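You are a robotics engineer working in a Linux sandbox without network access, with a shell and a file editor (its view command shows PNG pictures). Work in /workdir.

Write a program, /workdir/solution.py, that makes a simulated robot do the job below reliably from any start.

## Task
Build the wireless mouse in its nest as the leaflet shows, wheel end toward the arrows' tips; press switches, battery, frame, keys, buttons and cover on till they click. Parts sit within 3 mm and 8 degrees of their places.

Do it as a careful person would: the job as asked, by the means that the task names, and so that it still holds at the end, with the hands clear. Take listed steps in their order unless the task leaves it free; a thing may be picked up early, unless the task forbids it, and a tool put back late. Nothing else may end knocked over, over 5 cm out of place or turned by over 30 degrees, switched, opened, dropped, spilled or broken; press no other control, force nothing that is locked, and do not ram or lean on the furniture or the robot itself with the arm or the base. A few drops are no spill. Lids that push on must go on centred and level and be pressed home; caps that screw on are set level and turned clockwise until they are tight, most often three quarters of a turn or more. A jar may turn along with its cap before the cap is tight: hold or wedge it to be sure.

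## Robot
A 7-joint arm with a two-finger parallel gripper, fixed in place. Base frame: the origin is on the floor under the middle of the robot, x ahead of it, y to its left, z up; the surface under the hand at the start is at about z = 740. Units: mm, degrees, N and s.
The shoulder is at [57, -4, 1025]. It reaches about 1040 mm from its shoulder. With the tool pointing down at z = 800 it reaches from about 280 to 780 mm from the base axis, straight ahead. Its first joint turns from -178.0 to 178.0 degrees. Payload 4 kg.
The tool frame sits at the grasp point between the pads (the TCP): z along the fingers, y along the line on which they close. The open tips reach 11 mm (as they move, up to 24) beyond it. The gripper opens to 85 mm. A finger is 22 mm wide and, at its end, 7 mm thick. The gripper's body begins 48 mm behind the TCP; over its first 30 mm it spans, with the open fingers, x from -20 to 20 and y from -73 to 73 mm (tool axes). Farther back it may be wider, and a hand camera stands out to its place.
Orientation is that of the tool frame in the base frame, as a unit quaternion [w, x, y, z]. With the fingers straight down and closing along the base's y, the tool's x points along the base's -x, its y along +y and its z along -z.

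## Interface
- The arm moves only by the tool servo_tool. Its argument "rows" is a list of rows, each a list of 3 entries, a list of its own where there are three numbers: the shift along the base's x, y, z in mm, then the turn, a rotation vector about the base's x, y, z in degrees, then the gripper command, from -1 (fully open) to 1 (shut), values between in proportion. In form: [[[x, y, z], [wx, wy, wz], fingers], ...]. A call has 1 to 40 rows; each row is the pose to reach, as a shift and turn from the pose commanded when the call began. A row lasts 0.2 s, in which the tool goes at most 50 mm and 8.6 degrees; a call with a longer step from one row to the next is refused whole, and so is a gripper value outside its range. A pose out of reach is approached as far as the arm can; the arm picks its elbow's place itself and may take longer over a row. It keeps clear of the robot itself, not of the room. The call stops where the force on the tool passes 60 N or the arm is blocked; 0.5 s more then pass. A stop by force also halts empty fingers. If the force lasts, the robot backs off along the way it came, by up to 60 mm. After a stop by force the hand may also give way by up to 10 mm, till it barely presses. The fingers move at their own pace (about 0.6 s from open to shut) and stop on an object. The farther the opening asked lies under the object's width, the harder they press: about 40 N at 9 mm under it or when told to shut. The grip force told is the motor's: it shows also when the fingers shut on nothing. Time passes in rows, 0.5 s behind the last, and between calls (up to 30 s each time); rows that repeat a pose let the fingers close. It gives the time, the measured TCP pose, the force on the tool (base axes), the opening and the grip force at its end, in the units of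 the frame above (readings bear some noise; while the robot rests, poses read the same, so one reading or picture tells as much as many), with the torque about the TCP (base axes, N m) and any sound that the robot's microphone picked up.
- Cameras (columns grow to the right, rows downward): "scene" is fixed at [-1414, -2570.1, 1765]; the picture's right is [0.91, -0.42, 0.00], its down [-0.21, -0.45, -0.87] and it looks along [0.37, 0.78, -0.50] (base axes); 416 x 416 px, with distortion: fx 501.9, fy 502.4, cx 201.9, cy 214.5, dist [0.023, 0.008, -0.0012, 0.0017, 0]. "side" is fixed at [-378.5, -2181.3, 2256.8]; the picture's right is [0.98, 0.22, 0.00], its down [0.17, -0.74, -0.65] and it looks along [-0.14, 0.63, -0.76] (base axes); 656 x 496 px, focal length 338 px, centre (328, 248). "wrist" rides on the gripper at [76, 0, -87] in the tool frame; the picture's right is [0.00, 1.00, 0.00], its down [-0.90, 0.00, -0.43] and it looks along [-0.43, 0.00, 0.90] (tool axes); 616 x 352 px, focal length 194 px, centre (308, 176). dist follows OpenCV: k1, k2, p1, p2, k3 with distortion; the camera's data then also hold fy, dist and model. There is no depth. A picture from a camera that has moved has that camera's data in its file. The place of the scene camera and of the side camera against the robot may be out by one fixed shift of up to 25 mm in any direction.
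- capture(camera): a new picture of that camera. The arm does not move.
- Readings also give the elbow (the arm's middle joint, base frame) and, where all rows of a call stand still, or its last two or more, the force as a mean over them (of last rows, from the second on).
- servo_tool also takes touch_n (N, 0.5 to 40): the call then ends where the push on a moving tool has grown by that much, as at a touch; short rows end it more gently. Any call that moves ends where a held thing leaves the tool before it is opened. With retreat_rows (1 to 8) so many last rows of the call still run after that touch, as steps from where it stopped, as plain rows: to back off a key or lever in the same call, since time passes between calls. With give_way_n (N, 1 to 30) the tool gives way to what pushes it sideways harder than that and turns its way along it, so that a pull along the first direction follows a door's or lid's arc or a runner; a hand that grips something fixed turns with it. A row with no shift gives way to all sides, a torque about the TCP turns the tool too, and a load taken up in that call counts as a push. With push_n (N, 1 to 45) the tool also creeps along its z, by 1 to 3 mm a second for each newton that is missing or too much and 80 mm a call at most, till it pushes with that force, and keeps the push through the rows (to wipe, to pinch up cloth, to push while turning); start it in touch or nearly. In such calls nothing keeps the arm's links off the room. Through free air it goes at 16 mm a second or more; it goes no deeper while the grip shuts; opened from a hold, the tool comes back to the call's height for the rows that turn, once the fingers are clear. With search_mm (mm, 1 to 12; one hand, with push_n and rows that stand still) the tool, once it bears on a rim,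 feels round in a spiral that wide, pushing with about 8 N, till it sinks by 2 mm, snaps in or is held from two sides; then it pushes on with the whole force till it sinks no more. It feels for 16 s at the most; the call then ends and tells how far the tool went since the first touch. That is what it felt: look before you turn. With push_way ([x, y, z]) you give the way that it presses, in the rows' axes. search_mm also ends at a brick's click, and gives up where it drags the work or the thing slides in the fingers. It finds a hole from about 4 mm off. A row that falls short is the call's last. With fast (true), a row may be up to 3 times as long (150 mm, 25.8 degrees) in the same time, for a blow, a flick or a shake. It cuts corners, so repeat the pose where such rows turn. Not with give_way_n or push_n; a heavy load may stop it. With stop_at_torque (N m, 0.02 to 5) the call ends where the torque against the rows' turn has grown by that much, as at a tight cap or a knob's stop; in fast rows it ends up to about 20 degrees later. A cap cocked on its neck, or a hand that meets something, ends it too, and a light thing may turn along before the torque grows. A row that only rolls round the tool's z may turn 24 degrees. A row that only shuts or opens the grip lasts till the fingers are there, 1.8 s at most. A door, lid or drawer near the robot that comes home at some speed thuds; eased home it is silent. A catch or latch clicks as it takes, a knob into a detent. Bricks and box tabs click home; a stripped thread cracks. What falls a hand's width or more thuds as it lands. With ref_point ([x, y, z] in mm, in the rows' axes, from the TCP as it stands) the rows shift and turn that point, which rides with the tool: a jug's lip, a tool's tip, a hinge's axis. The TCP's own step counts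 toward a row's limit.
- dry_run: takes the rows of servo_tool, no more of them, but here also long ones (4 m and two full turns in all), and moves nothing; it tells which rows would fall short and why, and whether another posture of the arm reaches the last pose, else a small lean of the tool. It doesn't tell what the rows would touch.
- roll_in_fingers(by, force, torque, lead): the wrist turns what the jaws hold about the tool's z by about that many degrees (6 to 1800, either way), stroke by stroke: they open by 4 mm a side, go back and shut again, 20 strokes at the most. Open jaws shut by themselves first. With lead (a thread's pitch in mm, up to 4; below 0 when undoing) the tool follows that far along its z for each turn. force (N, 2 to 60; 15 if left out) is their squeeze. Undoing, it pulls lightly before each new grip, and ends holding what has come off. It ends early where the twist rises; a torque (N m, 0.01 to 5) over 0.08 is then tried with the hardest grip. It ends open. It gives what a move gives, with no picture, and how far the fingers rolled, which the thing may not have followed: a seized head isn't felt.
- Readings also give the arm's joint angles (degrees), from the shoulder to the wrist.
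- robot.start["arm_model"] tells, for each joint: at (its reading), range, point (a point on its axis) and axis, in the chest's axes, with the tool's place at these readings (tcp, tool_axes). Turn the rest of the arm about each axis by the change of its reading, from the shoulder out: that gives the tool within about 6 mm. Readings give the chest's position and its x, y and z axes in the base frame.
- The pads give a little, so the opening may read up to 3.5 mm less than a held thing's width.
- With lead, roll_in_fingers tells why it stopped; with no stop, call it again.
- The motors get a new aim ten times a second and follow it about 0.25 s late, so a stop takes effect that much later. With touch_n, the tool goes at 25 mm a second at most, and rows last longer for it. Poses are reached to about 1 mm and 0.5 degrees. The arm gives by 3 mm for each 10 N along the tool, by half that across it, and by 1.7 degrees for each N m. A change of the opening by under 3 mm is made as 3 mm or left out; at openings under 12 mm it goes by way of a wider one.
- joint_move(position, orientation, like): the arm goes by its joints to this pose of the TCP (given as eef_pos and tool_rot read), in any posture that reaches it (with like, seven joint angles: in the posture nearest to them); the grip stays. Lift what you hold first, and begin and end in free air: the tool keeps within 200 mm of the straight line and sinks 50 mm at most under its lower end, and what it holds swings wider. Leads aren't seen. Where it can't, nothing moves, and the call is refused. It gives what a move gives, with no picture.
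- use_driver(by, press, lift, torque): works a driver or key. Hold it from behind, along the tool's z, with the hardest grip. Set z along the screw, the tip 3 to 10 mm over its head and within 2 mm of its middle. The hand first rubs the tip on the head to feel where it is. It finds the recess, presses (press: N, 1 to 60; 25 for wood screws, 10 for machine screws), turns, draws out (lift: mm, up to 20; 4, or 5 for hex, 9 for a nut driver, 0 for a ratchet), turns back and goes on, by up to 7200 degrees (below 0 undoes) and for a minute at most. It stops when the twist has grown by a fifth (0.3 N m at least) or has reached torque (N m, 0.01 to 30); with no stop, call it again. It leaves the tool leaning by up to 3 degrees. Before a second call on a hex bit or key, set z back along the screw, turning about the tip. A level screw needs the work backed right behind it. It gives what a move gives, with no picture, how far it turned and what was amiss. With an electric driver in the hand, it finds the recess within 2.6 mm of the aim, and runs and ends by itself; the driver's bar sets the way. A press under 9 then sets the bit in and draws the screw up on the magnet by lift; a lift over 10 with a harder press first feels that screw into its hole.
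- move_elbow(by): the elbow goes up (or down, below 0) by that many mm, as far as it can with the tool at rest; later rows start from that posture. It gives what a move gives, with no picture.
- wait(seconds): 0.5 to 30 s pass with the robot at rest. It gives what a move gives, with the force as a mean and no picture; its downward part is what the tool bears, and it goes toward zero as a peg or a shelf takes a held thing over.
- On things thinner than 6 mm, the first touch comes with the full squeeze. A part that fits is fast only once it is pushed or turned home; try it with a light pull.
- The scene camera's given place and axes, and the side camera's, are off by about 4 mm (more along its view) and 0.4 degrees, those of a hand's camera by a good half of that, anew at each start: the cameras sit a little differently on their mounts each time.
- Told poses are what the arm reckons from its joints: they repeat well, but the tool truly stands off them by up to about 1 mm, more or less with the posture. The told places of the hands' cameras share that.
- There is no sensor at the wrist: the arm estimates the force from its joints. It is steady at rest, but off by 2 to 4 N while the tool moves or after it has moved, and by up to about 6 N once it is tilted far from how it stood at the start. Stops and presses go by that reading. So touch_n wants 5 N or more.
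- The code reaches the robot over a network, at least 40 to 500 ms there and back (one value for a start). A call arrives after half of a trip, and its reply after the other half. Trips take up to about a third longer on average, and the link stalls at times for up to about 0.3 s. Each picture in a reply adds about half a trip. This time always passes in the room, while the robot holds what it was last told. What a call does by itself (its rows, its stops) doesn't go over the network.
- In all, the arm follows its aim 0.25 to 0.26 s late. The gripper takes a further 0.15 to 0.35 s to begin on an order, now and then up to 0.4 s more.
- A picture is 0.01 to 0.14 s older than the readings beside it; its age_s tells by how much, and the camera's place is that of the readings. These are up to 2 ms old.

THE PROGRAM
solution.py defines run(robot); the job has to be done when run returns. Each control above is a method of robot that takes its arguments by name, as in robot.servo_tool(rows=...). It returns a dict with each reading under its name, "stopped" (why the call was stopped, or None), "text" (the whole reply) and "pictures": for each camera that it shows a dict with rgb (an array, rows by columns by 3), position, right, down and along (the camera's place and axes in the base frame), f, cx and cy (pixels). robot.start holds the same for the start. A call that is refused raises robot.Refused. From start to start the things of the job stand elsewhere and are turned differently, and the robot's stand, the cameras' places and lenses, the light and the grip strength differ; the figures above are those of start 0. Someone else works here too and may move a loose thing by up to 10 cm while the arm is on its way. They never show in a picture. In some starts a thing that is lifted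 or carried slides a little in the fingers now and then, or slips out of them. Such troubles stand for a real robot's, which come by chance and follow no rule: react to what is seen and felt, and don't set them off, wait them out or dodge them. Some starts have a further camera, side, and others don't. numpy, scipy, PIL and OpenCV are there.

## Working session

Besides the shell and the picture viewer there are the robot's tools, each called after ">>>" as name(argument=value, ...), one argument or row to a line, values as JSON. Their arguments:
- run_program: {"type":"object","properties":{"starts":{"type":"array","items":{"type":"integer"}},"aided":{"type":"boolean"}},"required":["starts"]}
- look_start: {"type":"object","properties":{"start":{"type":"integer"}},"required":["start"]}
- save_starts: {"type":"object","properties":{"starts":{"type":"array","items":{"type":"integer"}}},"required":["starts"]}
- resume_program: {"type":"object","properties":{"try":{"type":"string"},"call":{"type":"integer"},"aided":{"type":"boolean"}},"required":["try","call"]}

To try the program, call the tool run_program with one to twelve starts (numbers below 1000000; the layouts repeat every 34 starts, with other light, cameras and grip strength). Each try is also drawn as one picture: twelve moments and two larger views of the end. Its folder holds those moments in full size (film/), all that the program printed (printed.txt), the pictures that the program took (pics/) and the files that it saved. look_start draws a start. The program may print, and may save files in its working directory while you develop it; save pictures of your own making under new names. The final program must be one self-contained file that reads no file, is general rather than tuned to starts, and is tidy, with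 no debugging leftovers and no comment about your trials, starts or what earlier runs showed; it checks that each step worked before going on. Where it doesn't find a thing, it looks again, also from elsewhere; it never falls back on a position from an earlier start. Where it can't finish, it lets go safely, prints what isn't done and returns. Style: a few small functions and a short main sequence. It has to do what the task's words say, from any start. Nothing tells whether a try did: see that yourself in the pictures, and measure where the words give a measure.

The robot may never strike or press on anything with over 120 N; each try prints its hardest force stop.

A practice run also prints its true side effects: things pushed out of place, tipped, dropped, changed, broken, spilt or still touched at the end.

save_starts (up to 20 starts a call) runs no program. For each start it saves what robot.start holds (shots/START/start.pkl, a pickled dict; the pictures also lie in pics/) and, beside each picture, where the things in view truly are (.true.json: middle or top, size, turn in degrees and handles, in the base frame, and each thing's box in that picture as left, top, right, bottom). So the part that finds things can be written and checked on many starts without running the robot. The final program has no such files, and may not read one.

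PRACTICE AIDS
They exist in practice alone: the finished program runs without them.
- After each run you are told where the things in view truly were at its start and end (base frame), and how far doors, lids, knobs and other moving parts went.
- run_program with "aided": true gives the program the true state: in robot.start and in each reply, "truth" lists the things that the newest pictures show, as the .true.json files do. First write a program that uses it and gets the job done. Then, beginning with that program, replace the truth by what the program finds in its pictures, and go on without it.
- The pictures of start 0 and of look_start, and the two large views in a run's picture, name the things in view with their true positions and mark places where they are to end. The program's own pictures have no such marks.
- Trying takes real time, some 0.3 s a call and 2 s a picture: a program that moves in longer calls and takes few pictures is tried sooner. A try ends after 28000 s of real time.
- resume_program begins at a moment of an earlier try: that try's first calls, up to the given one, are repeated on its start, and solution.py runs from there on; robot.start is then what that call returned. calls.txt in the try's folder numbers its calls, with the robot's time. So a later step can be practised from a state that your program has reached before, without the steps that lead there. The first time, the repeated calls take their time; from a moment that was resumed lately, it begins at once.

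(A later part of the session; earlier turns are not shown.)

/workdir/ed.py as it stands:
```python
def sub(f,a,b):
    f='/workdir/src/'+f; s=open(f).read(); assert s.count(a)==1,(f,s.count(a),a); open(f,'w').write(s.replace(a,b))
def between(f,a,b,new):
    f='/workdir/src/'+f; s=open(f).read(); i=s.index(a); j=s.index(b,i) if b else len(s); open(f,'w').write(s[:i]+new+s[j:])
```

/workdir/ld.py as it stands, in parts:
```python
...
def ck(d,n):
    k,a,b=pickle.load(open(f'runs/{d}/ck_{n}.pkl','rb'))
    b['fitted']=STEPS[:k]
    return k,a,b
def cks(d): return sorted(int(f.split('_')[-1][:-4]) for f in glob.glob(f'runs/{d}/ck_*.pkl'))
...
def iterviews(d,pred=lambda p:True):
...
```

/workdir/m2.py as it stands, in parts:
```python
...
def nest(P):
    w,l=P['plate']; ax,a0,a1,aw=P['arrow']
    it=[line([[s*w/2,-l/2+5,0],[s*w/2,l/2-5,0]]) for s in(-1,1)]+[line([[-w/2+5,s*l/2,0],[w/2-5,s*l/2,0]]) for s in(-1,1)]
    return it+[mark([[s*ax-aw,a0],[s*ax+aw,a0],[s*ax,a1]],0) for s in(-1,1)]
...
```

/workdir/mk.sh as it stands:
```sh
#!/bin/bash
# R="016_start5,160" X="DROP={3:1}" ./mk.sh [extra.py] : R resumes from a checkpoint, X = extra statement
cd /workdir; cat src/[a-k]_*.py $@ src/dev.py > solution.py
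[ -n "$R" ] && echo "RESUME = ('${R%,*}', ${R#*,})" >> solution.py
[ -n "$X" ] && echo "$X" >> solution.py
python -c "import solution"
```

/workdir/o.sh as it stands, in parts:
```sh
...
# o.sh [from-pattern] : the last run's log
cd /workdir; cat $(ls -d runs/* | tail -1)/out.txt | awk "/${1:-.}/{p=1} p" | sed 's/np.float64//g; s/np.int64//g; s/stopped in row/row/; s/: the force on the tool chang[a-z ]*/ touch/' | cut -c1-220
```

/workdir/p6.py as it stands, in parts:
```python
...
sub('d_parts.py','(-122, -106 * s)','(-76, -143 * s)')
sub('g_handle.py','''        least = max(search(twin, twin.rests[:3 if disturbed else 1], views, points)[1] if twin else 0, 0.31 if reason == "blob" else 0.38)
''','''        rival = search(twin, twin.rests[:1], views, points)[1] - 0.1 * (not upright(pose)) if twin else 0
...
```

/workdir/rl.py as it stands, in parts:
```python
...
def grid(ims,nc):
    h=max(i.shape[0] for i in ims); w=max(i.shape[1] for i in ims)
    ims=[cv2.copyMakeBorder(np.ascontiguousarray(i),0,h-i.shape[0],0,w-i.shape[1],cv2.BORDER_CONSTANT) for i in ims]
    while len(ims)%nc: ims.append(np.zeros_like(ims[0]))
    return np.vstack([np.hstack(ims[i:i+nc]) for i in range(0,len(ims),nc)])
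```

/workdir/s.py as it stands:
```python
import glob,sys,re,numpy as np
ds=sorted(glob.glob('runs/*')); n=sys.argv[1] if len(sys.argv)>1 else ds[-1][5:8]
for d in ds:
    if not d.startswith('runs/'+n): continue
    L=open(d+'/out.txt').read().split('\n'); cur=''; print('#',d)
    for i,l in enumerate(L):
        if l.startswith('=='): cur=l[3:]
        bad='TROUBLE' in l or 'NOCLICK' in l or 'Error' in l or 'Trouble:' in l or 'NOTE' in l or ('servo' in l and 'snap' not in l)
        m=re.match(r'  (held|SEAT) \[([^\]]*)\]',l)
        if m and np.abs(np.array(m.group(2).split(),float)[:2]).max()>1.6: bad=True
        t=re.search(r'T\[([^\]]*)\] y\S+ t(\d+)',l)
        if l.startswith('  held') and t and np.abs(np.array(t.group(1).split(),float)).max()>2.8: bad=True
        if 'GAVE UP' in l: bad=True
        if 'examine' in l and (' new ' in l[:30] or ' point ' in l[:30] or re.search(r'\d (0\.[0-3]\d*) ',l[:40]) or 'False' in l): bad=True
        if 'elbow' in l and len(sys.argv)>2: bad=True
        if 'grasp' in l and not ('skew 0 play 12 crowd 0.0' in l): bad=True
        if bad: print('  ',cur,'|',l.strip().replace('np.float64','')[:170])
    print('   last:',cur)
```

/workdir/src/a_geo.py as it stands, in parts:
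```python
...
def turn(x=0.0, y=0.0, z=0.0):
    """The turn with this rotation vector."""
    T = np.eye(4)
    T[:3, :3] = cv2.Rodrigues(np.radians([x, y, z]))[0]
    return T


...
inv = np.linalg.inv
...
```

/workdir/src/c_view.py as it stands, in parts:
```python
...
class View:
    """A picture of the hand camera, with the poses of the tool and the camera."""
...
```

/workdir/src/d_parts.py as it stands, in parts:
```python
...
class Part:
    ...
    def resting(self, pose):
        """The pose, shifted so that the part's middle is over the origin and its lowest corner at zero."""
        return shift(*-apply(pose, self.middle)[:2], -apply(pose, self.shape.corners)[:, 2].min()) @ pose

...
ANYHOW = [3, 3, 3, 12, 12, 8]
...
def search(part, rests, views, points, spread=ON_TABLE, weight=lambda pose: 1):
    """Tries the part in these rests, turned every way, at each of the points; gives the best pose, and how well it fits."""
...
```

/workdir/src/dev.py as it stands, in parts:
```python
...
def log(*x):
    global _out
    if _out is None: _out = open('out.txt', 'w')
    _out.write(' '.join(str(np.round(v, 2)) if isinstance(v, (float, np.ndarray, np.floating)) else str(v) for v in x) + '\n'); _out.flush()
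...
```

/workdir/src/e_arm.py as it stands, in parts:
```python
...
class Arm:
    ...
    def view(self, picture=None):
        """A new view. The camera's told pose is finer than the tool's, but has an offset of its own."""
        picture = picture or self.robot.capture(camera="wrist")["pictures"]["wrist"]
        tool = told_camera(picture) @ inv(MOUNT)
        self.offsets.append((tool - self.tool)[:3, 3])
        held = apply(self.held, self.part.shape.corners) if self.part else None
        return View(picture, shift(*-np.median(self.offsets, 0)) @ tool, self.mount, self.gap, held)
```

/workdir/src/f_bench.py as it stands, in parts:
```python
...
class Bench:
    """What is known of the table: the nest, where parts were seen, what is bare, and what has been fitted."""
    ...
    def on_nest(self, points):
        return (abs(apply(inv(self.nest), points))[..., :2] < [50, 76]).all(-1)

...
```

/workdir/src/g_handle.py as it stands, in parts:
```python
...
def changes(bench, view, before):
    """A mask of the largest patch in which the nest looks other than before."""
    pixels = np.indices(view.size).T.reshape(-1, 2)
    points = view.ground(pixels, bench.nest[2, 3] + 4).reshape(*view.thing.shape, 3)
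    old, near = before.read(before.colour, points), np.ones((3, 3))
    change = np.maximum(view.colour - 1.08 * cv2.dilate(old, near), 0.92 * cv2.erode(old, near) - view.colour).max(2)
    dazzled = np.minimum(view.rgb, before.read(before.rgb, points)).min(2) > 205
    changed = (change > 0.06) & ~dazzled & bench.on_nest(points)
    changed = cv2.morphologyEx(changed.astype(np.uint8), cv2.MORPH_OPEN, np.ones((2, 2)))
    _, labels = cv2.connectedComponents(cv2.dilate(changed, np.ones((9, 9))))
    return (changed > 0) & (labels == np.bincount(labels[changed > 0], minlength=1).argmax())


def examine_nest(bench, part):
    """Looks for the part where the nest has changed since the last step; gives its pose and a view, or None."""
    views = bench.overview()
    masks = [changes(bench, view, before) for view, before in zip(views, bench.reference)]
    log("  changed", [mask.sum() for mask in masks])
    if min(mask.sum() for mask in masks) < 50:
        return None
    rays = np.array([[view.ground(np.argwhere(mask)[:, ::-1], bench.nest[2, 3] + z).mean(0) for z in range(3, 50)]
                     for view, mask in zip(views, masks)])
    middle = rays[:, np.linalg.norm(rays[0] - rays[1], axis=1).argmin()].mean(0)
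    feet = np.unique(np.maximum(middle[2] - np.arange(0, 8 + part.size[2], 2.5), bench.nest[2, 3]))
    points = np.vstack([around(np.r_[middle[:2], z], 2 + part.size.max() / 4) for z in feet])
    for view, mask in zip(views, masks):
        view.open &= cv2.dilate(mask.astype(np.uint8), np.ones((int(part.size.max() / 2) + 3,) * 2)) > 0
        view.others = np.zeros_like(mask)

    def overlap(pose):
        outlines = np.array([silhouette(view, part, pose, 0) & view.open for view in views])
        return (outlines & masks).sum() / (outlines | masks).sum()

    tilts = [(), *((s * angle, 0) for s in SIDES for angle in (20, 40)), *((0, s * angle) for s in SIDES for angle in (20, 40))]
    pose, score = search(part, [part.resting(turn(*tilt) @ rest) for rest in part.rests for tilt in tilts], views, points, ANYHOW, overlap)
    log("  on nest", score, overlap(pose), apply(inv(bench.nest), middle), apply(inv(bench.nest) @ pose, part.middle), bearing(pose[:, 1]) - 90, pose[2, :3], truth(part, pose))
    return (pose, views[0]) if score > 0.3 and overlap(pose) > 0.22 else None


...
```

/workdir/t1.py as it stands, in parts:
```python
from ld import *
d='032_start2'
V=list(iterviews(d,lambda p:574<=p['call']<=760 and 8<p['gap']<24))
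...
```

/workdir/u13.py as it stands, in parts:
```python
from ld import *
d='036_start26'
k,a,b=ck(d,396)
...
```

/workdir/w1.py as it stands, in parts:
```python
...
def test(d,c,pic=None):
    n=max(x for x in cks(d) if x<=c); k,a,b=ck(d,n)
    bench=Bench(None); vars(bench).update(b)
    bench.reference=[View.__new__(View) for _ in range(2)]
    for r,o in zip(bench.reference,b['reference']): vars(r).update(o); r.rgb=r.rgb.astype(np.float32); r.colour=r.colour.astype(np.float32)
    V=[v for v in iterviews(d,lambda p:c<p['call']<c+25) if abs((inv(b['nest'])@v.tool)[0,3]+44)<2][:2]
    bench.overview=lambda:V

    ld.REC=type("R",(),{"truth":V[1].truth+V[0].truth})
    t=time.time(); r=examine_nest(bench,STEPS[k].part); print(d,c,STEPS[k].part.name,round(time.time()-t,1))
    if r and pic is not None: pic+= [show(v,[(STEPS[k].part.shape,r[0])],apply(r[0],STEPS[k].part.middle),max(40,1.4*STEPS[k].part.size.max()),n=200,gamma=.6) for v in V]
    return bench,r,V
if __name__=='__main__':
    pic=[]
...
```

View /workdir/v/a.png

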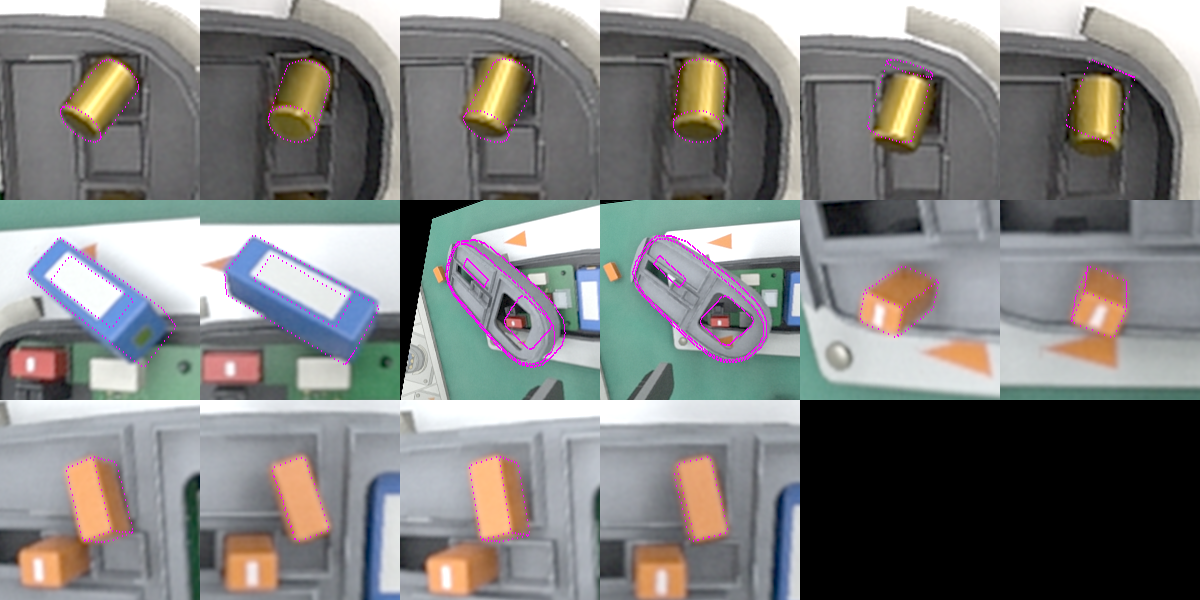

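```bash
cd /workdir && cat > w2.py <<'E'
from w1 import *
def setup(d,c):
    n=max(x for x in cks(d) if x<=c); k,a,b=ck(d,n)
    bench=Bench(None); vars(bench).update(b)
    bench.reference=[View.__new__(View) for _ in range(2)]
    for r,o in zip(bench.reference,b['reference']): vars(r).update(o); r.rgb=r.rgb.astype(np.float32); r.colour=r.colour.astype(np.float32)
    V=[v for v in iterviews(d,lambda p:c<p['call']<c+25) if abs((inv(b['nest'])@v.tool)[0,3]+44)<2][:2]
    return bench,V
if __name__=='__main__':
  ims=[]
  for d,c in (('036_start26',431),('032_start2',845),('032_start2',1095)):
    bench,V=setup(d,c)
    for v,r in zip(V,bench.reference):
        m=changes(bench,v,r); im=v.rgb.astype(np.uint8)[...,::-1].copy(); im[m]=im[m]//2+np.array([127,0,127],np.uint8); ims.append(im[:300])
  cv2.imwrite('v/a.png',grid(ims,2))
E
python w2.py; grep -h "slipped\|slid in" runs/03[3-6]*/out.txt | wc -l;  for f in runs/03[3-6]*/out.txt; do awk '/^==/{p=$2} /slipped|slid in the/{print p}' $f; done | sort | uniq -c
```

```text
17
      1 bottom
      1 cover
      4 key
      2 lens
      6 switch
      3 weight
```

View /workdir/v/a.png

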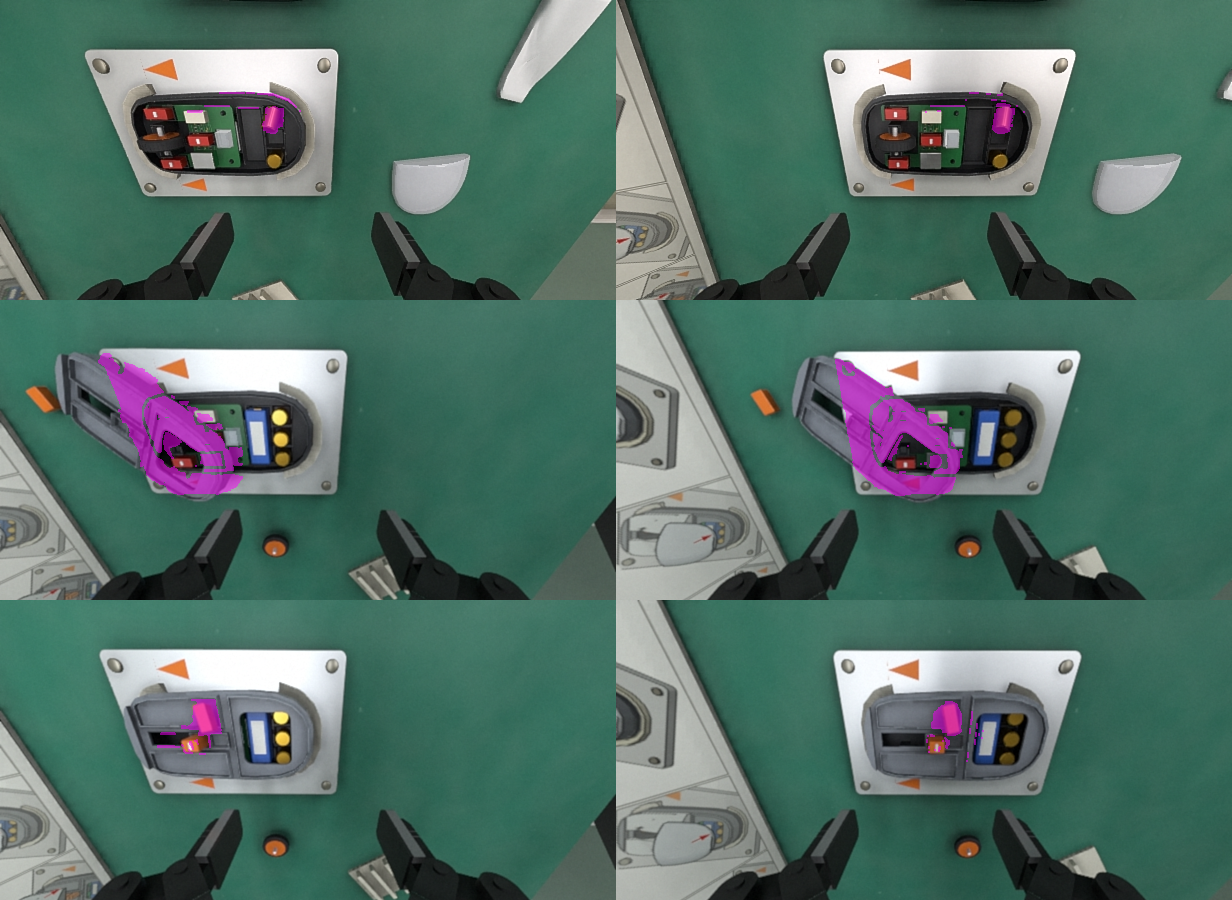

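```bash
cd /workdir && python - <<'E'
from ed import *
between('g_handle.py','    changed = (change > 0.06)','def examine_nest','''    changed = cv2.morphologyEx(((change > 0.06) & ~dazzled & view.open).astype(np.uint8), cv2.MORPH_OPEN, np.ones((3, 3)))
    _, labels = cv2.connectedComponents(cv2.dilate(changed, np.ones((7, 7))))
    return (changed > 0) & (labels == np.bincount(labels[(changed > 0) & bench.on_nest(points)], minlength=1).argmax())


''')
sub('g_handle.py','2 + part.size.max() / 4) for z','min(9, 2 + part.size.max() / 4)) for z')
between('g_handle.py','    tilts = [(), *(','    log("  on nest"','''    tilts = min(20, 900 / part.size.max()) * np.array([(x, y) for x in range(-2, 3) for y in range(-2, 3) if not x * y])
    rests = [part.resting(turn(*tilt) @ rest) for rest in part.rests[:1 if part.large else None] for tilt in tilts]
    pose, score = search(part, rests, views, points, ANYHOW, overlap)
''')
E
python w1.py 036_start26 032_start2 036_start22 2>&1 | sed 's/np.int64//g' | cut -c1-200
```

```text
  changed [(472), (503)]
  on nest 0.64 0.81 [ 13.25 -34.68   9.  ] [ 12.21 -34.29   9.62] 89.8 [-0.73 -0.12  0.68] T[-0.4  0.1 -0.1] y-107 t53 z[751.0, 769.0]
036_start26 408 weight 2.5
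  changed [(478), (469)]
  on nest 0.52 0.82 [ 13.32 -35.23   8.  ] [ 12.69 -34.92   9.44] -73.65 [0.7  0.04 0.71] T[-0.5  0.4 -0.3] y69 t55 z[751.0, 769.0]
036_start26 420 weight 2.5
  changed [(526), (534)]
  on nest 0.54 0.73 [ 13.   -36.01   6.  ] [ 11.42 -35.83   8.18] -248.28 [-0.72 -0.01  0.69] T[-1.  -0.4 -1.5] y-104 t56 z[751.0, 769.0]
036_start26 431 weight 2.3
  changed [(2141), (1926)]
  on nest 0.75 0.65 [31.94 17.55  7.  ] [32.48 17.33 13.77] -172.51 [ 0.31 -0.43  0.85] T[-0.1 -1.  -0.1] y-9 t32 z[750.0, 777.0]
032_start2 778 battery 9.9
  changed [(13207), (12342)]
  on nest 0.39 0.77 [ 5.84 58.57  7.  ] [ 2.34 50.3  15.46] -80.81 [ 0.08 -0.15  0.98] T[-0.1 -1.4  0.6] y-3 t14 z[742.0, 787.0]
032_start2 845 frame 16.7
  changed [(13023), (12514)]
  on nest 0.4 0.75 [ 5.98 58.16  8.  ] [ 1.14 52.56 12.43] -82.92 [ 0.15 -0.06  0.99] T[ 0.6  1.1 -2.4] y-5 t14 z[742.0, 787.0]
032_start2 855 frame 20.2
  changed [(661), (595)]
  on nest 0.7 0.61 [-15.96  27.35  24.  ] [-15.19  26.9   27.26] -67.99 [-0.03  0.01  1.  ] T[ 0.9 -0.5 -0.6] y0 t0 z[770.0, 786.0]
032_start2 961 key 5.6
  changed [(783), (789)]
  on nest 0.71 0.61 [12.18  6.4  22.  ] [12.15  4.2  25.34] -108.81 [-0.03  0.96 -0.28] T[ 0.2 -0.9 -1.5] y-172 t105 z[770.0, 783.0]
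032_start2 1082 key 4.1
  changed [(1010), (862)]
  on nest 0.69 0.52 [14.53  7.6  26.  ] [14.49  5.61 25.32] -140.79 [-0.07  0.98  0.21] T[-0.1 -0.6 -0.5] y161 t102 z[770.0, 782.0]
032_start2 1095 key 5.6
  changed [(18), (36)]
036_start22 667 left button 0.3
```

View /workdir/v/a.png

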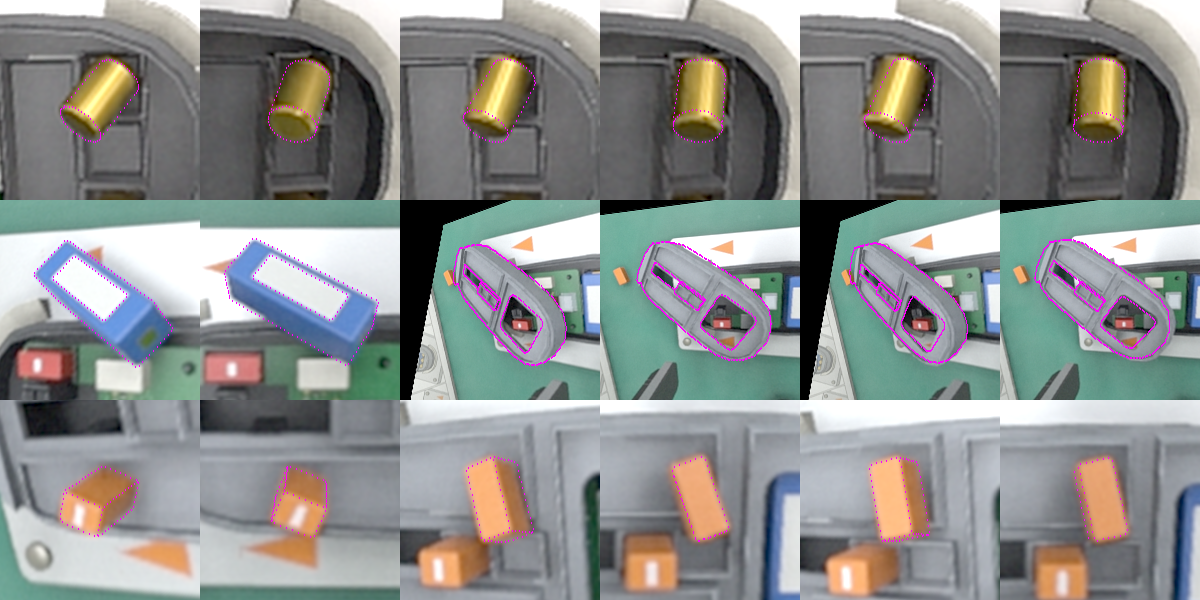

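```bash
cd /workdir && python - <<'E'
from ed import *
sub('g_handle.py','for z in range(3, 50)]','for z in range(-7, 50)]')
sub('g_handle.py','2.5), bench.nest[2, 3]))','2.5), bench.table))')
E
./mk.sh
```

```text
(no output)
```

>>> run_program(
  starts=[27,28,29,30,31,32,33,2,8,9,12],
  aided=true,
)

```text
start 27: the program ran to its end; ended at 1488 s after 740 calls; force stops 0; side effects: none; picture: runs/039_start27/film.png
truly, at the start (base frame, mm): mouse bottom middle [729.0, -318.0, 749.0], turned -87.0 degrees; sensor lens middle [398.0, -317.0, 746.0], turned -46.0 degrees; mouse board middle [442.0, -175.0, 757.0], turned -162.0 degrees; brass weight middle [132.0, -484.0, 747.0], turned -69.0 degrees; battery pack middle [375.0, -533.0, 746.0], turned -67.0 degrees; mouse frame middle [219.0, -437.0, 748.0], turned 0.0 degrees; speed key middle [165.0, -540.0, 743.0], turned 75.0 degrees; left mouse button middle [-9.0, -617.0, 748.0], turned 97.0 degrees; right mouse button middle [255.0, -695.0, 748.0], turned -107.0 degrees; palm cover middle [213.0, -594.0, 748.0], turned -77.0 degrees; trackball board middle [113.0, -728.0, 757.0], turned -135.0 degrees; board rest middle [113.0, -728.0, 746.0], turned -135.0 degrees; encoder roller middle [26.0, -790.0, 753.0], turned 135.0 degrees; encoder roller middle [56.0, -820.0, 753.0], turned 135.0 degrees; roller holder middle [56.0, -820.0, 748.0], turned -135.0 degrees; red ball middle [187.0, -802.0, 765.0], turned -135.0 degrees
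truly, at the end (base frame, mm): mouse bottom middle [399.0, -428.0, 759.0], turned -135.0 degrees; scroll wheel middle [423.0, -451.0, 766.0], turned -45.0 degrees; brass weight middle [363.0, -411.0, 759.0], turned -134.0 degrees; brass weight middle [373.0, -401.0, 759.0], turned -77.0 degrees; brass weight middle [384.0, -392.0, 759.0], turned -48.0 degrees; battery pack middle [384.0, -413.0, 759.0], turned -135.0 degrees; mouse frame middle [399.0, -428.0, 766.0], turned -135.0 degrees; speed key middle [401.0, -429.0, 778.0], turned -135.0 degrees; speed key middle [409.0, -437.0, 778.0], turned -134.0 degrees; left mouse button middle [428.0, -433.0, 778.0], turned -135.0 degrees; right mouse button middle [404.0, -456.0, 778.0], turned -135.0 degrees; palm cover middle [378.0, -406.0, 779.0], turned -135.0 degrees; board rest middle [439.0, -167.0, 746.0], turned -162.0 degrees; wheel stand middle [540.0, -106.0, 750.0], turned -104.0 degrees; mouse leaflet middle [596.0, -656.0, 873.0], turned -127.0 degrees
The mouse is built.

start 28: the program ran to its end; ended at 1487 s after 730 calls; force stops 0; side effects: none; picture: runs/039_start28/film.png
truly, at the start (base frame, mm): mouse bottom middle [169.0, 411.0, 749.0], turned 109.0 degrees; sensor lens middle [391.0, 767.0, 746.0], turned 155.0 degrees; mouse board middle [307.0, 585.0, 757.0], turned -51.0 degrees; scroll wheel middle [238.0, 680.0, 758.0], turned 25.0 degrees; battery pack middle [537.0, 320.0, 746.0], turned 21.0 degrees; mouse frame middle [433.0, 247.0, 748.0], turned -177.0 degrees; right mouse button middle [470.0, 108.0, 748.0], turned 93.0 degrees; palm cover middle [674.0, 217.0, 748.0], turned 99.0 degrees; board rest middle [301.0, 580.0, 746.0], turned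 -51.0 degrees; wheel stand middle [238.0, 680.0, 750.0], turned -65.0 degrees
truly, at the end (base frame, mm): mouse bottom middle [463.0, 435.0, 759.0], turned -45.0 degrees; mouse board middle [474.0, 446.0, 763.0], turned -45.0 degrees; brass weight middle [447.0, 399.0, 759.0], turned 179.0 degrees; brass weight middle [427.0, 419.0, 759.0], turned 54.0 degrees; brass weight middle [437.0, 409.0, 759.0], turned -13.0 degrees; battery pack middle [448.0, 420.0, 759.0], turned -45.0 degrees; mouse frame middle [463.0, 435.0, 766.0], turned -45.0 degrees; speed key middle [464.0, 436.0, 778.0], turned -44.0 degrees; left mouse button middle [468.0, 464.0, 778.0], turned -46.0 degrees; right mouse button middle [492.0, 440.0, 778.0], turned -44.0 degrees; palm cover middle [441.0, 413.0, 779.0], turned -46.0 degrees; board rest middle [301.0, 580.0, 746.0], turned -51.0 degrees; mouse leaflet middle [644.0, 581.0, 873.0], turned -49.0 degrees
The mouse is built.

start 29: the program ran to its end; ended at 1659 s after 850 calls; force stops 0; side effects: none; picture: runs/039_start29/film.png
truly, at the start (base frame, mm): mouse bottom middle [215.0, 402.0, 749.0], turned -33.0 degrees; sensor lens middle [424.0, 375.0, 746.0], turned -109.0 degrees; mouse board middle [477.0, 535.0, 757.0], turned -52.0 degrees; scroll wheel middle [274.0, 514.0, 758.0], turned 66.0 degrees; battery pack middle [725.0, 109.0, 746.0], turned 12.0 degrees; mouse frame middle [420.0, 233.0, 748.0], turned 97.0 degrees; speed key middle [389.0, 413.0, 743.0], turned 7.0 degrees; left mouse button middle [644.0, 316.0, 748.0], turned 34.0 degrees; right mouse button middle [840.0, 211.0, 748.0], turned 163.0 degrees; wheel stand middle [274.0, 514.0, 750.0], turned -24.0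 degrees; board rest middle [471.0, 531.0, 746.0], turned -52.0 degrees
truly, at the end (base frame, mm): mouse bottom middle [534.0, 364.0, 759.0], turned -45.0 degrees; mouse board middle [545.0, 375.0, 763.0], turned -45.0 degrees; brass weight middle [498.0, 348.0, 759.0], turned 84.0 degrees; brass weight middle [508.0, 338.0, 759.0], turned 48.0 degrees; brass weight middle [518.0, 328.0, 759.0], turned 85.0 degrees; battery pack middle [519.0, 349.0, 759.0], turned 135.0 degrees; mouse frame middle [534.0, 364.0, 766.0], turned -45.0 degrees; speed key middle [535.0, 366.0, 778.0], turned -46.0 degrees; left mouse button middle [539.0, 393.0, 778.0], turned -46.0 degrees; right mouse button middle [563.0, 369.0, 778.0], turned -45.0 degrees; palm cover middle [512.0, 342.0, 779.0], turned -45.0 degrees; wheel stand middle [273.0, 514.0, 750.0], turned -24.0 degrees; board rest middle [471.0, 531.0, 746.0], turned -52.0 degrees; mouse leaflet middle [620.0, 623.0, 873.0], turned -43.0 degrees
The mouse is built.

start 30: the program ran to its end; ended at 1475 s after 749 calls; force stops 0; side effects: none; picture: runs/039_start30/film.png
truly, at the start (base frame, mm): mouse bottom middle [323.0, 549.0, 749.0], turned -150.0 degrees; sensor lens middle [458.0, 566.0, 746.0], turned -121.0 degrees; mouse board middle [353.0, 667.0, 757.0], turned -52.0 degrees; scroll wheel middle [198.0, 666.0, 758.0], turned 11.0 degrees; micro switch middle [152.0, 382.0, 743.0], turned -29.0 degrees; micro switch middle [239.0, 326.0, 743.0], turned 139.0 degrees; battery pack middle [531.0, 345.0, 746.0], turned 75.0 degrees; mouse frame middle [326.0, 351.0, 748.0], turned -134.0 degrees; speed key middle [454.0, 45.0, 743.0], turned 146.0 degrees; left mouse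 button middle [460.0, 188.0, 748.0], turned -1.0 degrees; right mouse button middle [640.0, 207.0, 748.0], turned 69.0 degrees; palm cover middle [653.0, 336.0, 748.0], turned 35.0 degrees
truly, at the end (base frame, mm): mouse bottom middle [463.0, 435.0, 759.0], turned -45.0 degrees; mouse board middle [474.0, 446.0, 763.0], turned -45.0 degrees; brass weight middle [427.0, 419.0, 759.0], turned 50.0 degrees; brass weight middle [437.0, 409.0, 759.0], turned 22.0 degrees; brass weight middle [447.0, 399.0, 759.0], turned -48.0 degrees; battery pack middle [448.0, 420.0, 759.0], turned 135.0 degrees; mouse frame middle [463.0, 435.0, 766.0], turned -45.0 degrees; speed key middle [464.0, 436.0, 778.0], turned 135.0 degrees; left mouse button middle [468.0, 464.0, 778.0], turned -45.0 degrees; right mouse button middle [492.0, 440.0, 778.0], turned -45.0 degrees; palm cover middle [441.0, 413.0, 779.0], turned -45.0 degrees; board rest middle [347.0, 662.0, 746.0], turned -52.0 degrees; wheel stand middle [199.0, 666.0, 750.0], turned -80.0 degrees
The mouse is built.

start 31: the program ran to its end; ended at 1707 s after 745 calls; force stops 0; side effects: none; picture: runs/039_start31/film.png
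truly, at the start (base frame, mm): mouse bottom middle [260.0, 368.0, 749.0], turned -9.0 degrees; mouse board middle [394.0, 535.0, 757.0], turned -56.0 degrees; scroll wheel middle [291.0, 594.0, 758.0], turned 11.0 degrees; micro switch middle [173.0, 468.0, 743.0], turned -177.0 degrees; micro switch middle [202.0, 487.0, 743.0], turned -146.0 degrees; battery pack middle [595.0, 287.0, 746.0], turned -138.0 degrees; mouse frame middle [539.0, 175.0, 748.0], turned 20.0 degrees; left mouse button middle [887.0, 269.0, 748.0], turned -114.0 degrees; right mouse button middle [685.0, 31.0, 748.0], turned 35.0 degrees; palm cover middle [684.0, 201.0, 748.0], turned 161.0 degrees; wheel stand middle [291.0, 594.0, 750.0], turned -79.0 degrees; board rest middle [387.0, 530.0, 746.0], turned -56.0 degrees
truly, at the end (base frame, mm): mouse bottom middle [534.0, 364.0, 759.0], turned -45.0 degrees; mouse board middle [545.0, 375.0, 763.0], turned -45.0 degrees; brass weight middle [508.0, 338.0, 759.0], turned 50.0 degrees; brass weight middle [498.0, 348.0, 759.0], turned 68.0 degrees; brass weight middle [518.0, 328.0, 759.0], turned 107.0 degrees; battery pack middle [519.0, 349.0, 759.0], turned -45.0 degrees; mouse frame middle [534.0, 364.0, 766.0], turned -45.0 degrees; speed key middle [535.0, 365.0, 778.0], turned 135.0 degrees; left mouse button middle [539.0, 393.0, 778.0], turned -46.0 degrees; right mouse button middle [563.0, 369.0, 778.0], turned -44.0 degrees; palm cover middle [512.0, 342.0, 779.0], turned -45.0 degrees; board rest middle [387.0, 530.0, 746.0], turned -56.0 degrees; wheel stand middle [291.0, 594.0, 750.0], turned -79.0 degrees
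The mouse is built.

start 32: the program ran to its end; ended at 1859 s after 829 calls; force stops 0; side effects: none; picture: runs/039_start32/film.png
truly, at the start (base frame, mm): mouse bottom middle [374.0, -21.0, 749.0], turned -175.0 degrees; sensor lens middle [488.0, -22.0, 746.0], turned 86.0 degrees; mouse board middle [582.0, 92.0, 757.0], turned -67.0 degrees; scroll wheel middle [700.0, 83.0, 758.0], turned -23.0 degrees; micro switch middle [659.0, 280.0, 743.0], turned -42.0 degrees; micro switch middle [467.0, -73.0, 743.0], turned -107.0 degrees; battery pack middle [687.0, -276.0, 746.0], turned 137.0 degrees; mouse frame middle [581.0, -249.0, 748.0], turned -98.0 degrees; speed key middle [698.0, -140.0, 743.0], turned 11.0 degrees; left mouse button middle [431.0, -282.0, 748.0], turned -51.0 degrees; right mouse button middle [569.0, -341.0, 748.0], turned -149.0 degrees; palm cover middle [342.0, -163.0, 748.0], turned -113.0 degrees; trackball board middle [594.0, -535.0, 757.0], turned -90.0 degrees; board rest middle [594.0, -535.0, 746.0], turned -90.0 degrees
truly, at the end (base frame, mm): mouse bottom middle [585.0, -120.0, 759.0], turned -90.0 degrees; scroll wheel middle [618.0, -120.0, 766.0], turned 0.0 degrees; brass weight middle [548.0, -107.0, 759.0], turned -85.0 degrees; brass weight middle [548.0, -134.0, 759.0], turned 67.0 degrees; brass weight middle [548.0, -121.0, 759.0], turned 43.0 degrees; battery pack middle [563.0, -120.0, 759.0], turned 90.0 degrees; mouse frame middle [585.0, -120.0, 766.0], turned -90.0 degrees; speed key middle [587.0, -120.0, 778.0], turned 90.0 degrees; speed key middle [598.0, -120.0, 778.0], turned -91.0 degrees; left mouse button middle [609.0, -103.0, 778.0], turned -91.0 degrees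; right mouse button middle [609.0, -137.0, 778.0], turned -90.0 degrees; palm cover middle [554.0, -120.0, 779.0], turned -90.0 degrees; board rest middle [574.0, 89.0, 746.0], turned -67.0 degrees; wheel stand middle [700.0, 83.0, 750.0], turned -113.0 degrees; mouse leaflet middle [858.0, -116.0, 873.0], turned -90.0 degrees
The mouse is built.

start 33: the program ran to its end; ended at 1611 s after 844 calls; force stops 0; side effects: none; picture: runs/039_start33/film.png
truly, at the start (base frame, mm): mouse bottom middle [663.0, 5.0, 749.0], turned -176.0 degrees; sensor lens middle [512.0, 119.0, 746.0], turned -168.0 degrees; mouse board middle [490.0, -29.0, 757.0], turned -93.0 degrees; scroll wheel middle [630.0, 120.0, 758.0], turned 8.0 degrees; brass weight middle [558.0, -79.0, 747.0], turned 85.0 degrees; brass weight middle [532.0, -460.0, 747.0], turned 36.0 degrees; micro switch middle [624.0, 217.0, 743.0], turned 22.0 degrees; battery pack middle [738.0, -404.0, 746.0], turned 95.0 degrees; mouse frame middle [389.0, -135.0, 748.0], turned -103.0 degrees; speed key middle [422.0, -294.0, 743.0], turned -4.0 degrees; left mouse button middle [529.0, -382.0, 748.0], turned 82.0 degrees; right mouse button middle [398.0, -477.0, 748.0], turned -172.0 degrees; palm cover middle [493.0, -301.0, 748.0], turned -37.0 degrees; board rest middle [482.0, -29.0, 746.0], turned -93.0 degrees; trackball board middle [594.0, -585.0, 757.0], turned -90.0 degrees
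truly, at the end (base frame, mm): mouse bottom middle [585.0, -171.0, 759.0], turned -90.0 degrees; scroll wheel middle [618.0, -170.0, 766.0], turned 1.0 degrees; brass weight middle [547.0, -171.0, 759.0], turned 34.0 degrees; brass weight middle [548.0, -185.0, 759.0], turned -7.0 degrees; battery pack middle [563.0, -171.0, 759.0], turned 90.0 degrees; mouse frame middle [585.0, -171.0, 766.0], turned -90.0 degrees; speed key middle [598.0, -171.0, 778.0], turned -90.0 degrees; speed key middle [586.0, -171.0, 778.0], turned -89.0 degrees; left mouse button middle [608.0, -154.0, 778.0], turned -90.0 degrees; right mouse button middle [608.0, -187.0, 778.0], turned -89.0 degrees; palm cover middle [554.0, -171.0, 779.0], turned -90.0 degrees; board rest middle [482.0, -29.0, 746.0], turned -93.0 degrees; wheel stand middle [629.0, 120.0, 750.0], turned -82.0 degrees; mouse leaflet middle [863.0, -212.0, 873.0], turned -91.0 degrees
The mouse is built.

start 2: the program ran to its end; ended at 1544 s after 677 calls; force stops 0; side effects: none; picture: runs/039_start2/film.png
truly, at the start (base frame, mm): mouse bottom middle [105.0, 421.0, 749.0], turned -142.0 degrees; sensor lens middle [428.0, 511.0, 746.0], turned -40.0 degrees; brass weight middle [294.0, 280.0, 747.0], turned -45.0 degrees; brass weight middle [743.0, 326.0, 747.0], turned -92.0 degrees; brass weight middle [659.0, 73.0, 747.0], turned 65.0 degrees; micro switch middle [385.0, 489.0, 743.0], turned 136.0 degrees; battery pack middle [516.0, 324.0, 746.0], turned 132.0 degrees; mouse frame middle [612.0, 392.0, 748.0], turned 16.0 degrees; speed key middle [573.0, 514.0, 743.0], turned -27.0 degrees; speed key middle [611.0, 217.0, 743.0], turned -99.0 degrees; left mouse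 button middle [668.0, 263.0, 748.0], turned 76.0 degrees; right mouse button middle [559.0, 190.0, 748.0], turned 53.0 degrees; palm cover middle [510.0, 118.0, 748.0], turned 78.0 degrees; trackball board middle [763.0, 148.0, 757.0], turned -45.0 degrees; board rest middle [763.0, 148.0, 746.0], turned -45.0 degrees
truly, at the end (base frame, mm): mouse bottom middle [463.0, 435.0, 759.0], turned -45.0 degrees; mouse board middle [474.0, 446.0, 763.0], turned -45.0 degrees; brass weight middle [427.0, 419.0, 759.0], turned -129.0 degrees; brass weight middle [437.0, 409.0, 759.0], turned 175.0 degrees; brass weight middle [446.0, 399.0, 759.0], turned 4.0 degrees; battery pack middle [448.0, 420.0, 759.0], turned 135.0 degrees; mouse frame middle [463.0, 435.0, 766.0], turned -45.0 degrees; speed key middle [464.0, 436.0, 778.0], turned -46.0 degrees; left mouse button middle [468.0, 464.0, 778.0], turned -47.0 degrees; right mouse button middle [492.0, 439.0, 778.0], turned -45.0 degrees; palm cover middle [441.0, 413.0, 779.0], turned -45.0 degrees; board rest middle [246.0, 446.0, 746.0], turned -8.0 degrees; wheel stand middle [277.0, 623.0, 750.0], turned -33.0 degrees
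The mouse is built.

start 8: the program ran to its end; ended at 2116 s after 956 calls; force stops 0; side effects: none; picture: runs/039_start8/film.png
truly, at the start (base frame, mm): mouse bottom middle [429.0, 249.0, 749.0], turned -138.0 degrees; mouse board middle [358.0, 650.0, 757.0], turned -64.0 degrees; battery pack middle [711.0, 319.0, 746.0], turned 161.0 degrees; mouse frame middle [515.0, 623.0, 748.0], turned 76.0 degrees; left mouse button middle [471.0, 325.0, 748.0], turned -24.0 degrees; right mouse button middle [571.0, 355.0, 748.0], turned -29.0 degrees; palm cover middle [567.0, 228.0, 748.0], turned -114.0 degrees; board rest middle [351.0, 646.0, 746.0], turned -64.0 degrees
truly, at the end (base frame, mm): mouse bottom middle [498.0, 470.0, 759.0], turned -45.0 degrees; mouse board middle [510.0, 481.0, 763.0], turned -45.0 degrees; mouse frame middle [498.0, 470.0, 766.0], turned -45.0 degrees; left mouse button middle [503.0, 499.0, 778.0], turned -45.0 degrees; right mouse button middle [527.0, 475.0, 778.0], turned -44.0 degrees; palm cover middle [476.0, 449.0, 779.0], turned -46.0 degrees; board rest middle [351.0, 646.0, 746.0], turned -64.0 degrees
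The mouse is built.

start 9: the program ran to its end; ended at 1609 s after 732 calls; force stops 0; side effects: none; picture: runs/039_start9/film.png
truly, at the start (base frame, mm): mouse bottom middle [548.0, 143.0, 749.0], turned -120.0 degrees; sensor lens middle [372.0, 195.0, 746.0], turned -166.0 degrees; mouse board middle [613.0, 251.0, 757.0], turned -86.0 degrees; scroll wheel middle [464.0, 333.0, 758.0], turned -17.0 degrees; brass weight middle [706.0, 153.0, 747.0], turned 115.0 degrees; brass weight middle [627.0, -245.0, 747.0], turned -14.0 degrees; brass weight middle [544.0, -220.0, 747.0], turned 101.0 degrees; micro switch middle [641.0, 353.0, 743.0], turned -41.0 degrees; micro switch middle [454.0, 15.0, 743.0], turned -120.0 degrees; micro switch middle [459.0, 234.0, 743.0], turned 1.0 degrees; battery pack middle [443.0, -147.0, 746.0], turned 134.0 degrees; mouse frame middle [524.0, -67.0, 748.0], turned 73.0 degrees; speed key middle [522.0, -326.0, 743.0], turned -62.0 degrees; speed key middle [463.0, 51.0, 743.0], turned -154.0 degrees; left mouse button middle [360.0, -97.0, 748.0], turned 74.0 degrees; right mouse button middle [523.0, -271.0, 748.0], turned 29.0 degrees
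truly, at the end (base frame, mm): mouse bottom middle [585.0, 30.0, 759.0], turned -90.0 degrees; mouse board middle [600.0, 30.0, 763.0], turned -90.0 degrees; scroll wheel middle [618.0, 30.0, 766.0], turned 1.0 degrees; brass weight middle [548.0, 44.0, 759.0], turned 24.0 degrees; brass weight middle [548.0, 16.0, 759.0], turned -89.0 degrees; brass weight middle [548.0, 30.0, 759.0], turned 46.0 degrees; battery pack middle [563.0, 30.0, 759.0], turned 90.0 degrees; mouse frame middle [585.0, 30.0, 766.0], turned -90.0 degrees; speed key middle [587.0, 30.0, 778.0], turned 92.0 degrees; speed key middle [598.0, 30.0, 778.0], turned 89.0 degrees; left mouse button middle [609.0, 47.0, 778.0], turned -90.0 degrees; right mouse button middle [609.0, 13.0, 778.0], turned -89.0 degrees; palm cover middle [554.0, 30.0, 779.0], turned -90.0 degrees; board rest middle [605.0, 251.0, 746.0], turned -86.0 degrees; wheel stand middle [464.0, 333.0, 750.0], turned -107.0 degrees; mouse leaflet middle [865.0, -6.0, 873.0], turned -89.0 degrees
The mouse is built.

start 12: the program ran to its end; ended at 1482 s after 712 calls; force stops 0; side effects: none; picture: runs/039_start12/film.png
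truly, at the start (base frame, mm): mouse bottom middle [415.0, 323.0, 749.0], turned -40.0 degrees; mouse board middle [515.0, 566.0, 757.0], turned -78.0 degrees; brass weight middle [484.0, 212.0, 747.0], turned -13.0 degrees; brass weight middle [470.0, 80.0, 747.0], turned -43.0 degrees; battery pack middle [581.0, 204.0, 746.0], turned -124.0 degrees; mouse frame middle [634.0, 297.0, 748.0], turned 146.0 degrees; speed key middle [660.0, 225.0, 743.0], turned 136.0 degrees; left mouse button middle [743.0, 135.0, 748.0], turned -78.0 degrees; right mouse button middle [650.0, 112.0, 748.0], turned 102.0 degrees; palm cover middle [723.0, 376.0, 748.0], turned -164.0 degrees; trackball board middle [869.0, 113.0, 757.0], turned -45.0 degrees; board rest middle [869.0, 113.0, 746.0], turned -45.0 degrees
truly, at the end (base frame, mm): mouse bottom middle [569.0, 400.0, 759.0], turned -45.0 degrees; mouse frame middle [569.0, 400.0, 766.0], turned -45.0 degrees; palm cover middle [547.0, 378.0, 779.0], turned -45.0 degrees; board rest middle [507.0, 564.0, 746.0], turned -78.0 degrees
The mouse is built.
```

```bash
cd /workdir; cp -r src bak/src_039; python s.py 039
```

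```text
# runs/039_start12
   lens call 72 | examine lens point 2 0.08 True False [321.65 297.8  752.6 ] -40.15 -1.0 T[-17.3  69.8   0.3] y-79 t0 z[740.0, 753.0]
   board call 96 | examine board point 2 0.45 True True [494.35 473.99 738.9 ] -42.92 1.0 T[-0.7 -0.1 -0.9] y0 t0 z[740.0, 749.0]
   switch call 141 | TOP 1.38 [0.55 0.46 0.98] NOCLICK
   weight call 361 | examine weight point 2 0.5 True True [844.05 288.57 740.1 ] -62.19 1.0 T[ 0.1 -0.4 -0. ] y-29 t0 z[740.0, 754.0]
   last: cover call 662
# runs/039_start2
   last: cover call 637
# runs/039_start27
   switch call 228 | NOTE joint_move refused
   key call 473 | NOTE joint_move refused
   key call 473 | NOTE joint_move refused
   last: cover call 700
# runs/039_start28
   bottom call 49 | held [-1.47 -0.2   0.08] [ 0.12  0.26 -0.06] 0.44 slid [-1.38  0.08  3.32] 7.4 0.39 T[0.4 1.8 3.6] y0 t0 z[771.0, 790.0]
   bottom call 49 | servo [8, 3] [ 0.4  0.8 -2.6]  [-1.9, -1.5, 12.6] 57.6 [('the tool went since the first touch', [0.7, 0.7, -2.6])]
   bottom call 49 | NOTE SEARCH [-0.2   1.79  1.21] None
   switch call 208 | NOTE joint_move refused
   battery call 415 | TROUBLE 425 it slipped out of the fingers t 832.0 in nest [  0.23 -21.08  59.01]
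   frame call 475 | TROUBLE 486 it slipped out of the fingers t 970.6 in nest [  94.61 -124.96   69.71]
   cover call 684 | servo [8, 3] [ 0.3 -0.1 -1.2]  [0.1, -1.0, 8.5] 57.2 [('the tool went since the first touch', [-0.1, -0.3, -0.7])]
   cover call 684 | NOTE SEARCH [-0.02  0.26  2.61] None
   last: cover call 684
# runs/039_start29
   bottom call 49 | examine bottom point 2 0.08 True False [206.92 407.98 739.91] -124.53 1.0 T[ 41.6 -53.8  -0.1] y-92 t0 z[740.0, 758.0]
   bottom call 49 | NOTE survey
   lens call 104 | TROUBLE 114 it slipped out of the fingers t 199.4 in nest [-0.36 -4.08 66.39]
   lens call 104 | NOTE joint_move refused
   switch call 253 | TROUBLE 287 it slipped out of the fingers t 563.0 in nest [-116.4    -5.52   74.49]
   switch call 332 | NOTE joint_move refused
   weight call 462 | TROUBLE 470 it slipped out of the fingers t 897.6 in nest [ 366.23 -139.04   45.39]
   key call 575 | NOTE joint_move refused
   last: cover call 811
# runs/039_start30
   board call 92 | examine board point 2 0.6 True True [397.22 555.44 739.  ] -31.7 1.0 T[-0.8  0.4 -0.8] y-1 t0 z[740.0, 749.0]
   last: cover call 714
# runs/039_start31
   switch call 133 | NOTE joint_move refused
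   switch call 242 | NOTE joint_move refused
   last: cover call 706
# runs/039_start32
   bottom call 48 | TROUBLE 61 it slipped out of the fingers t 131.4 in nest [ -86.09 -162.66   69.42]
   switch call 283 | TROUBLE 298 it slipped out of the fingers t 686.5 in nest [-306.      1.83   51.11]
   switch call 283 | examine switch point 2 0.0 False False [593.43 191.15 746.28] -154.64 -0.0 T[-54.1 -40.    3.3] y-61 t90 z[740.0, 746.0]
   switch call 283 | examine switch new 2 0.41 False False [596.19 122.22 742.93] -157.41 0.0 T[ -56.  -107.1   -0.1] y-63 t90 z[740.0, 746.0]
   switch call 283 | NOTE survey
   switch call 283 | TROUBLE 359 it slipped out of the fingers t 818.7 in nest [-306.99    1.53   36.41]
   switch call 283 | TROUBLE 385 it slipped out of the fingers t 882.7 in nest [-309.39  -56.68  111.31]
   key call 648 | TROUBLE 659 it slipped out of the fingers t 1478.1 in nest [155.55  33.19  54.33]
   last: cover call 794
# runs/039_start33
   bottom call 49 | TROUBLE 59 it slipped out of the fingers t 103.2 in nest [-99.52  50.28  69.5 ]
   switch call 188 | servo [8, 3] [0. 0. 0.] stopped in row 2: it sank and bears again, or [0.8, 0.5, -0.9] 13.0 [('the tool went since the first touch', [-2.6, -0.9, 0.5])]
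   switch call 188 | NOTE SEARCH [ 1.18 -1.02  2.52] stopped in row 2: it sank and bears again, or is held from two sides; the commanded pose is now the measured one
   switch call 188 | servo [8, 3] [-1.  -1.2 -0.7]  [1.1, 0.3, 11.8] 13.0 [('the tool went since the first touch', [-1.3, -1.3, -0.3])]
   switch call 188 | NOTE SEARCH [ 1.25 -0.22  2.  ] None
   switch call 188 | TROUBLE 288 it won't go into its place t 567.0 in nest [-15.77  31.93  44.6 ]
   switch call 327 | NOTE joint_move refused
   weight call 462 | examine weight point 2 0.45 False True [ 670.87 -262.11  745.  ] -61.22 -0.0 T[142.2 191.8  -2. ] y-97 t0 z[740.0, 754.0]
   key call 563 | NOTE joint_move refused
   key call 563 | NOTE SEARCH [0.19 1.36 2.67] stopped in row 2: it sank and bears again, or is held from two sides; the commanded pose is now the measured one
   key call 623 | TROUBLE 640 it slipped out of the fingers t 1217.2 in nest [ 137.44 -170.51   78.09]
   key call 623 | TROUBLE 679 it slipped out of the fingers t 1296.3 in nest [149.2  -90.67  74.39]
   last: cover call 807
# runs/039_start8
   board call 92 | examine board point 2 0.53 True True [317.39 555.24 739.1 ] -24.75 1.0 T[-0.7  0.1 -0.7] y0 t0 z[740.0, 749.0]
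   switch call 130 | TROUBLE 147 it slipped out of the fingers t 309.1 in nest [-132.94 -121.98   36.01]
   switch call 310 | TROUBLE 362 it slipped out of the fingers t 816.0 in nest [-147.88 -130.21  107.61]
   switch call 310 | NOTE joint_move refused
   key call 681 | TROUBLE 696 it slipped out of the fingers t 1550.1 in nest [-90.32 -78.61  39.11]
   key call 681 | TROUBLE 717 it slipped out of the fingers t 1601.1 in nest [-92.   -95.36 101.41]
   key call 681 | TROUBLE 740 it has been moved t 1655.7 in nest [ -69.44 -147.82   42.41]
   last: cover call 918
# runs/039_start9
   switch call 122 | NOTE joint_move refused
   wheel call 327 | examine wheel point 2 0.13 True True [ 624.93 -256.03  753.18] -15.72 1.0 T-
   frame call 445 | examine frame point 1 0.72 True True [523.9  -66.41 740.28] 72.8 1.0 T[ 0.2  0.5 -0. ] y-0 t0 z[740.0, 755.0]
   key call 523 | grasp skew 0 play 8 crowd 1.0 [554.97 160.86 -12.  ] 8.6
   last: cover call 696
```

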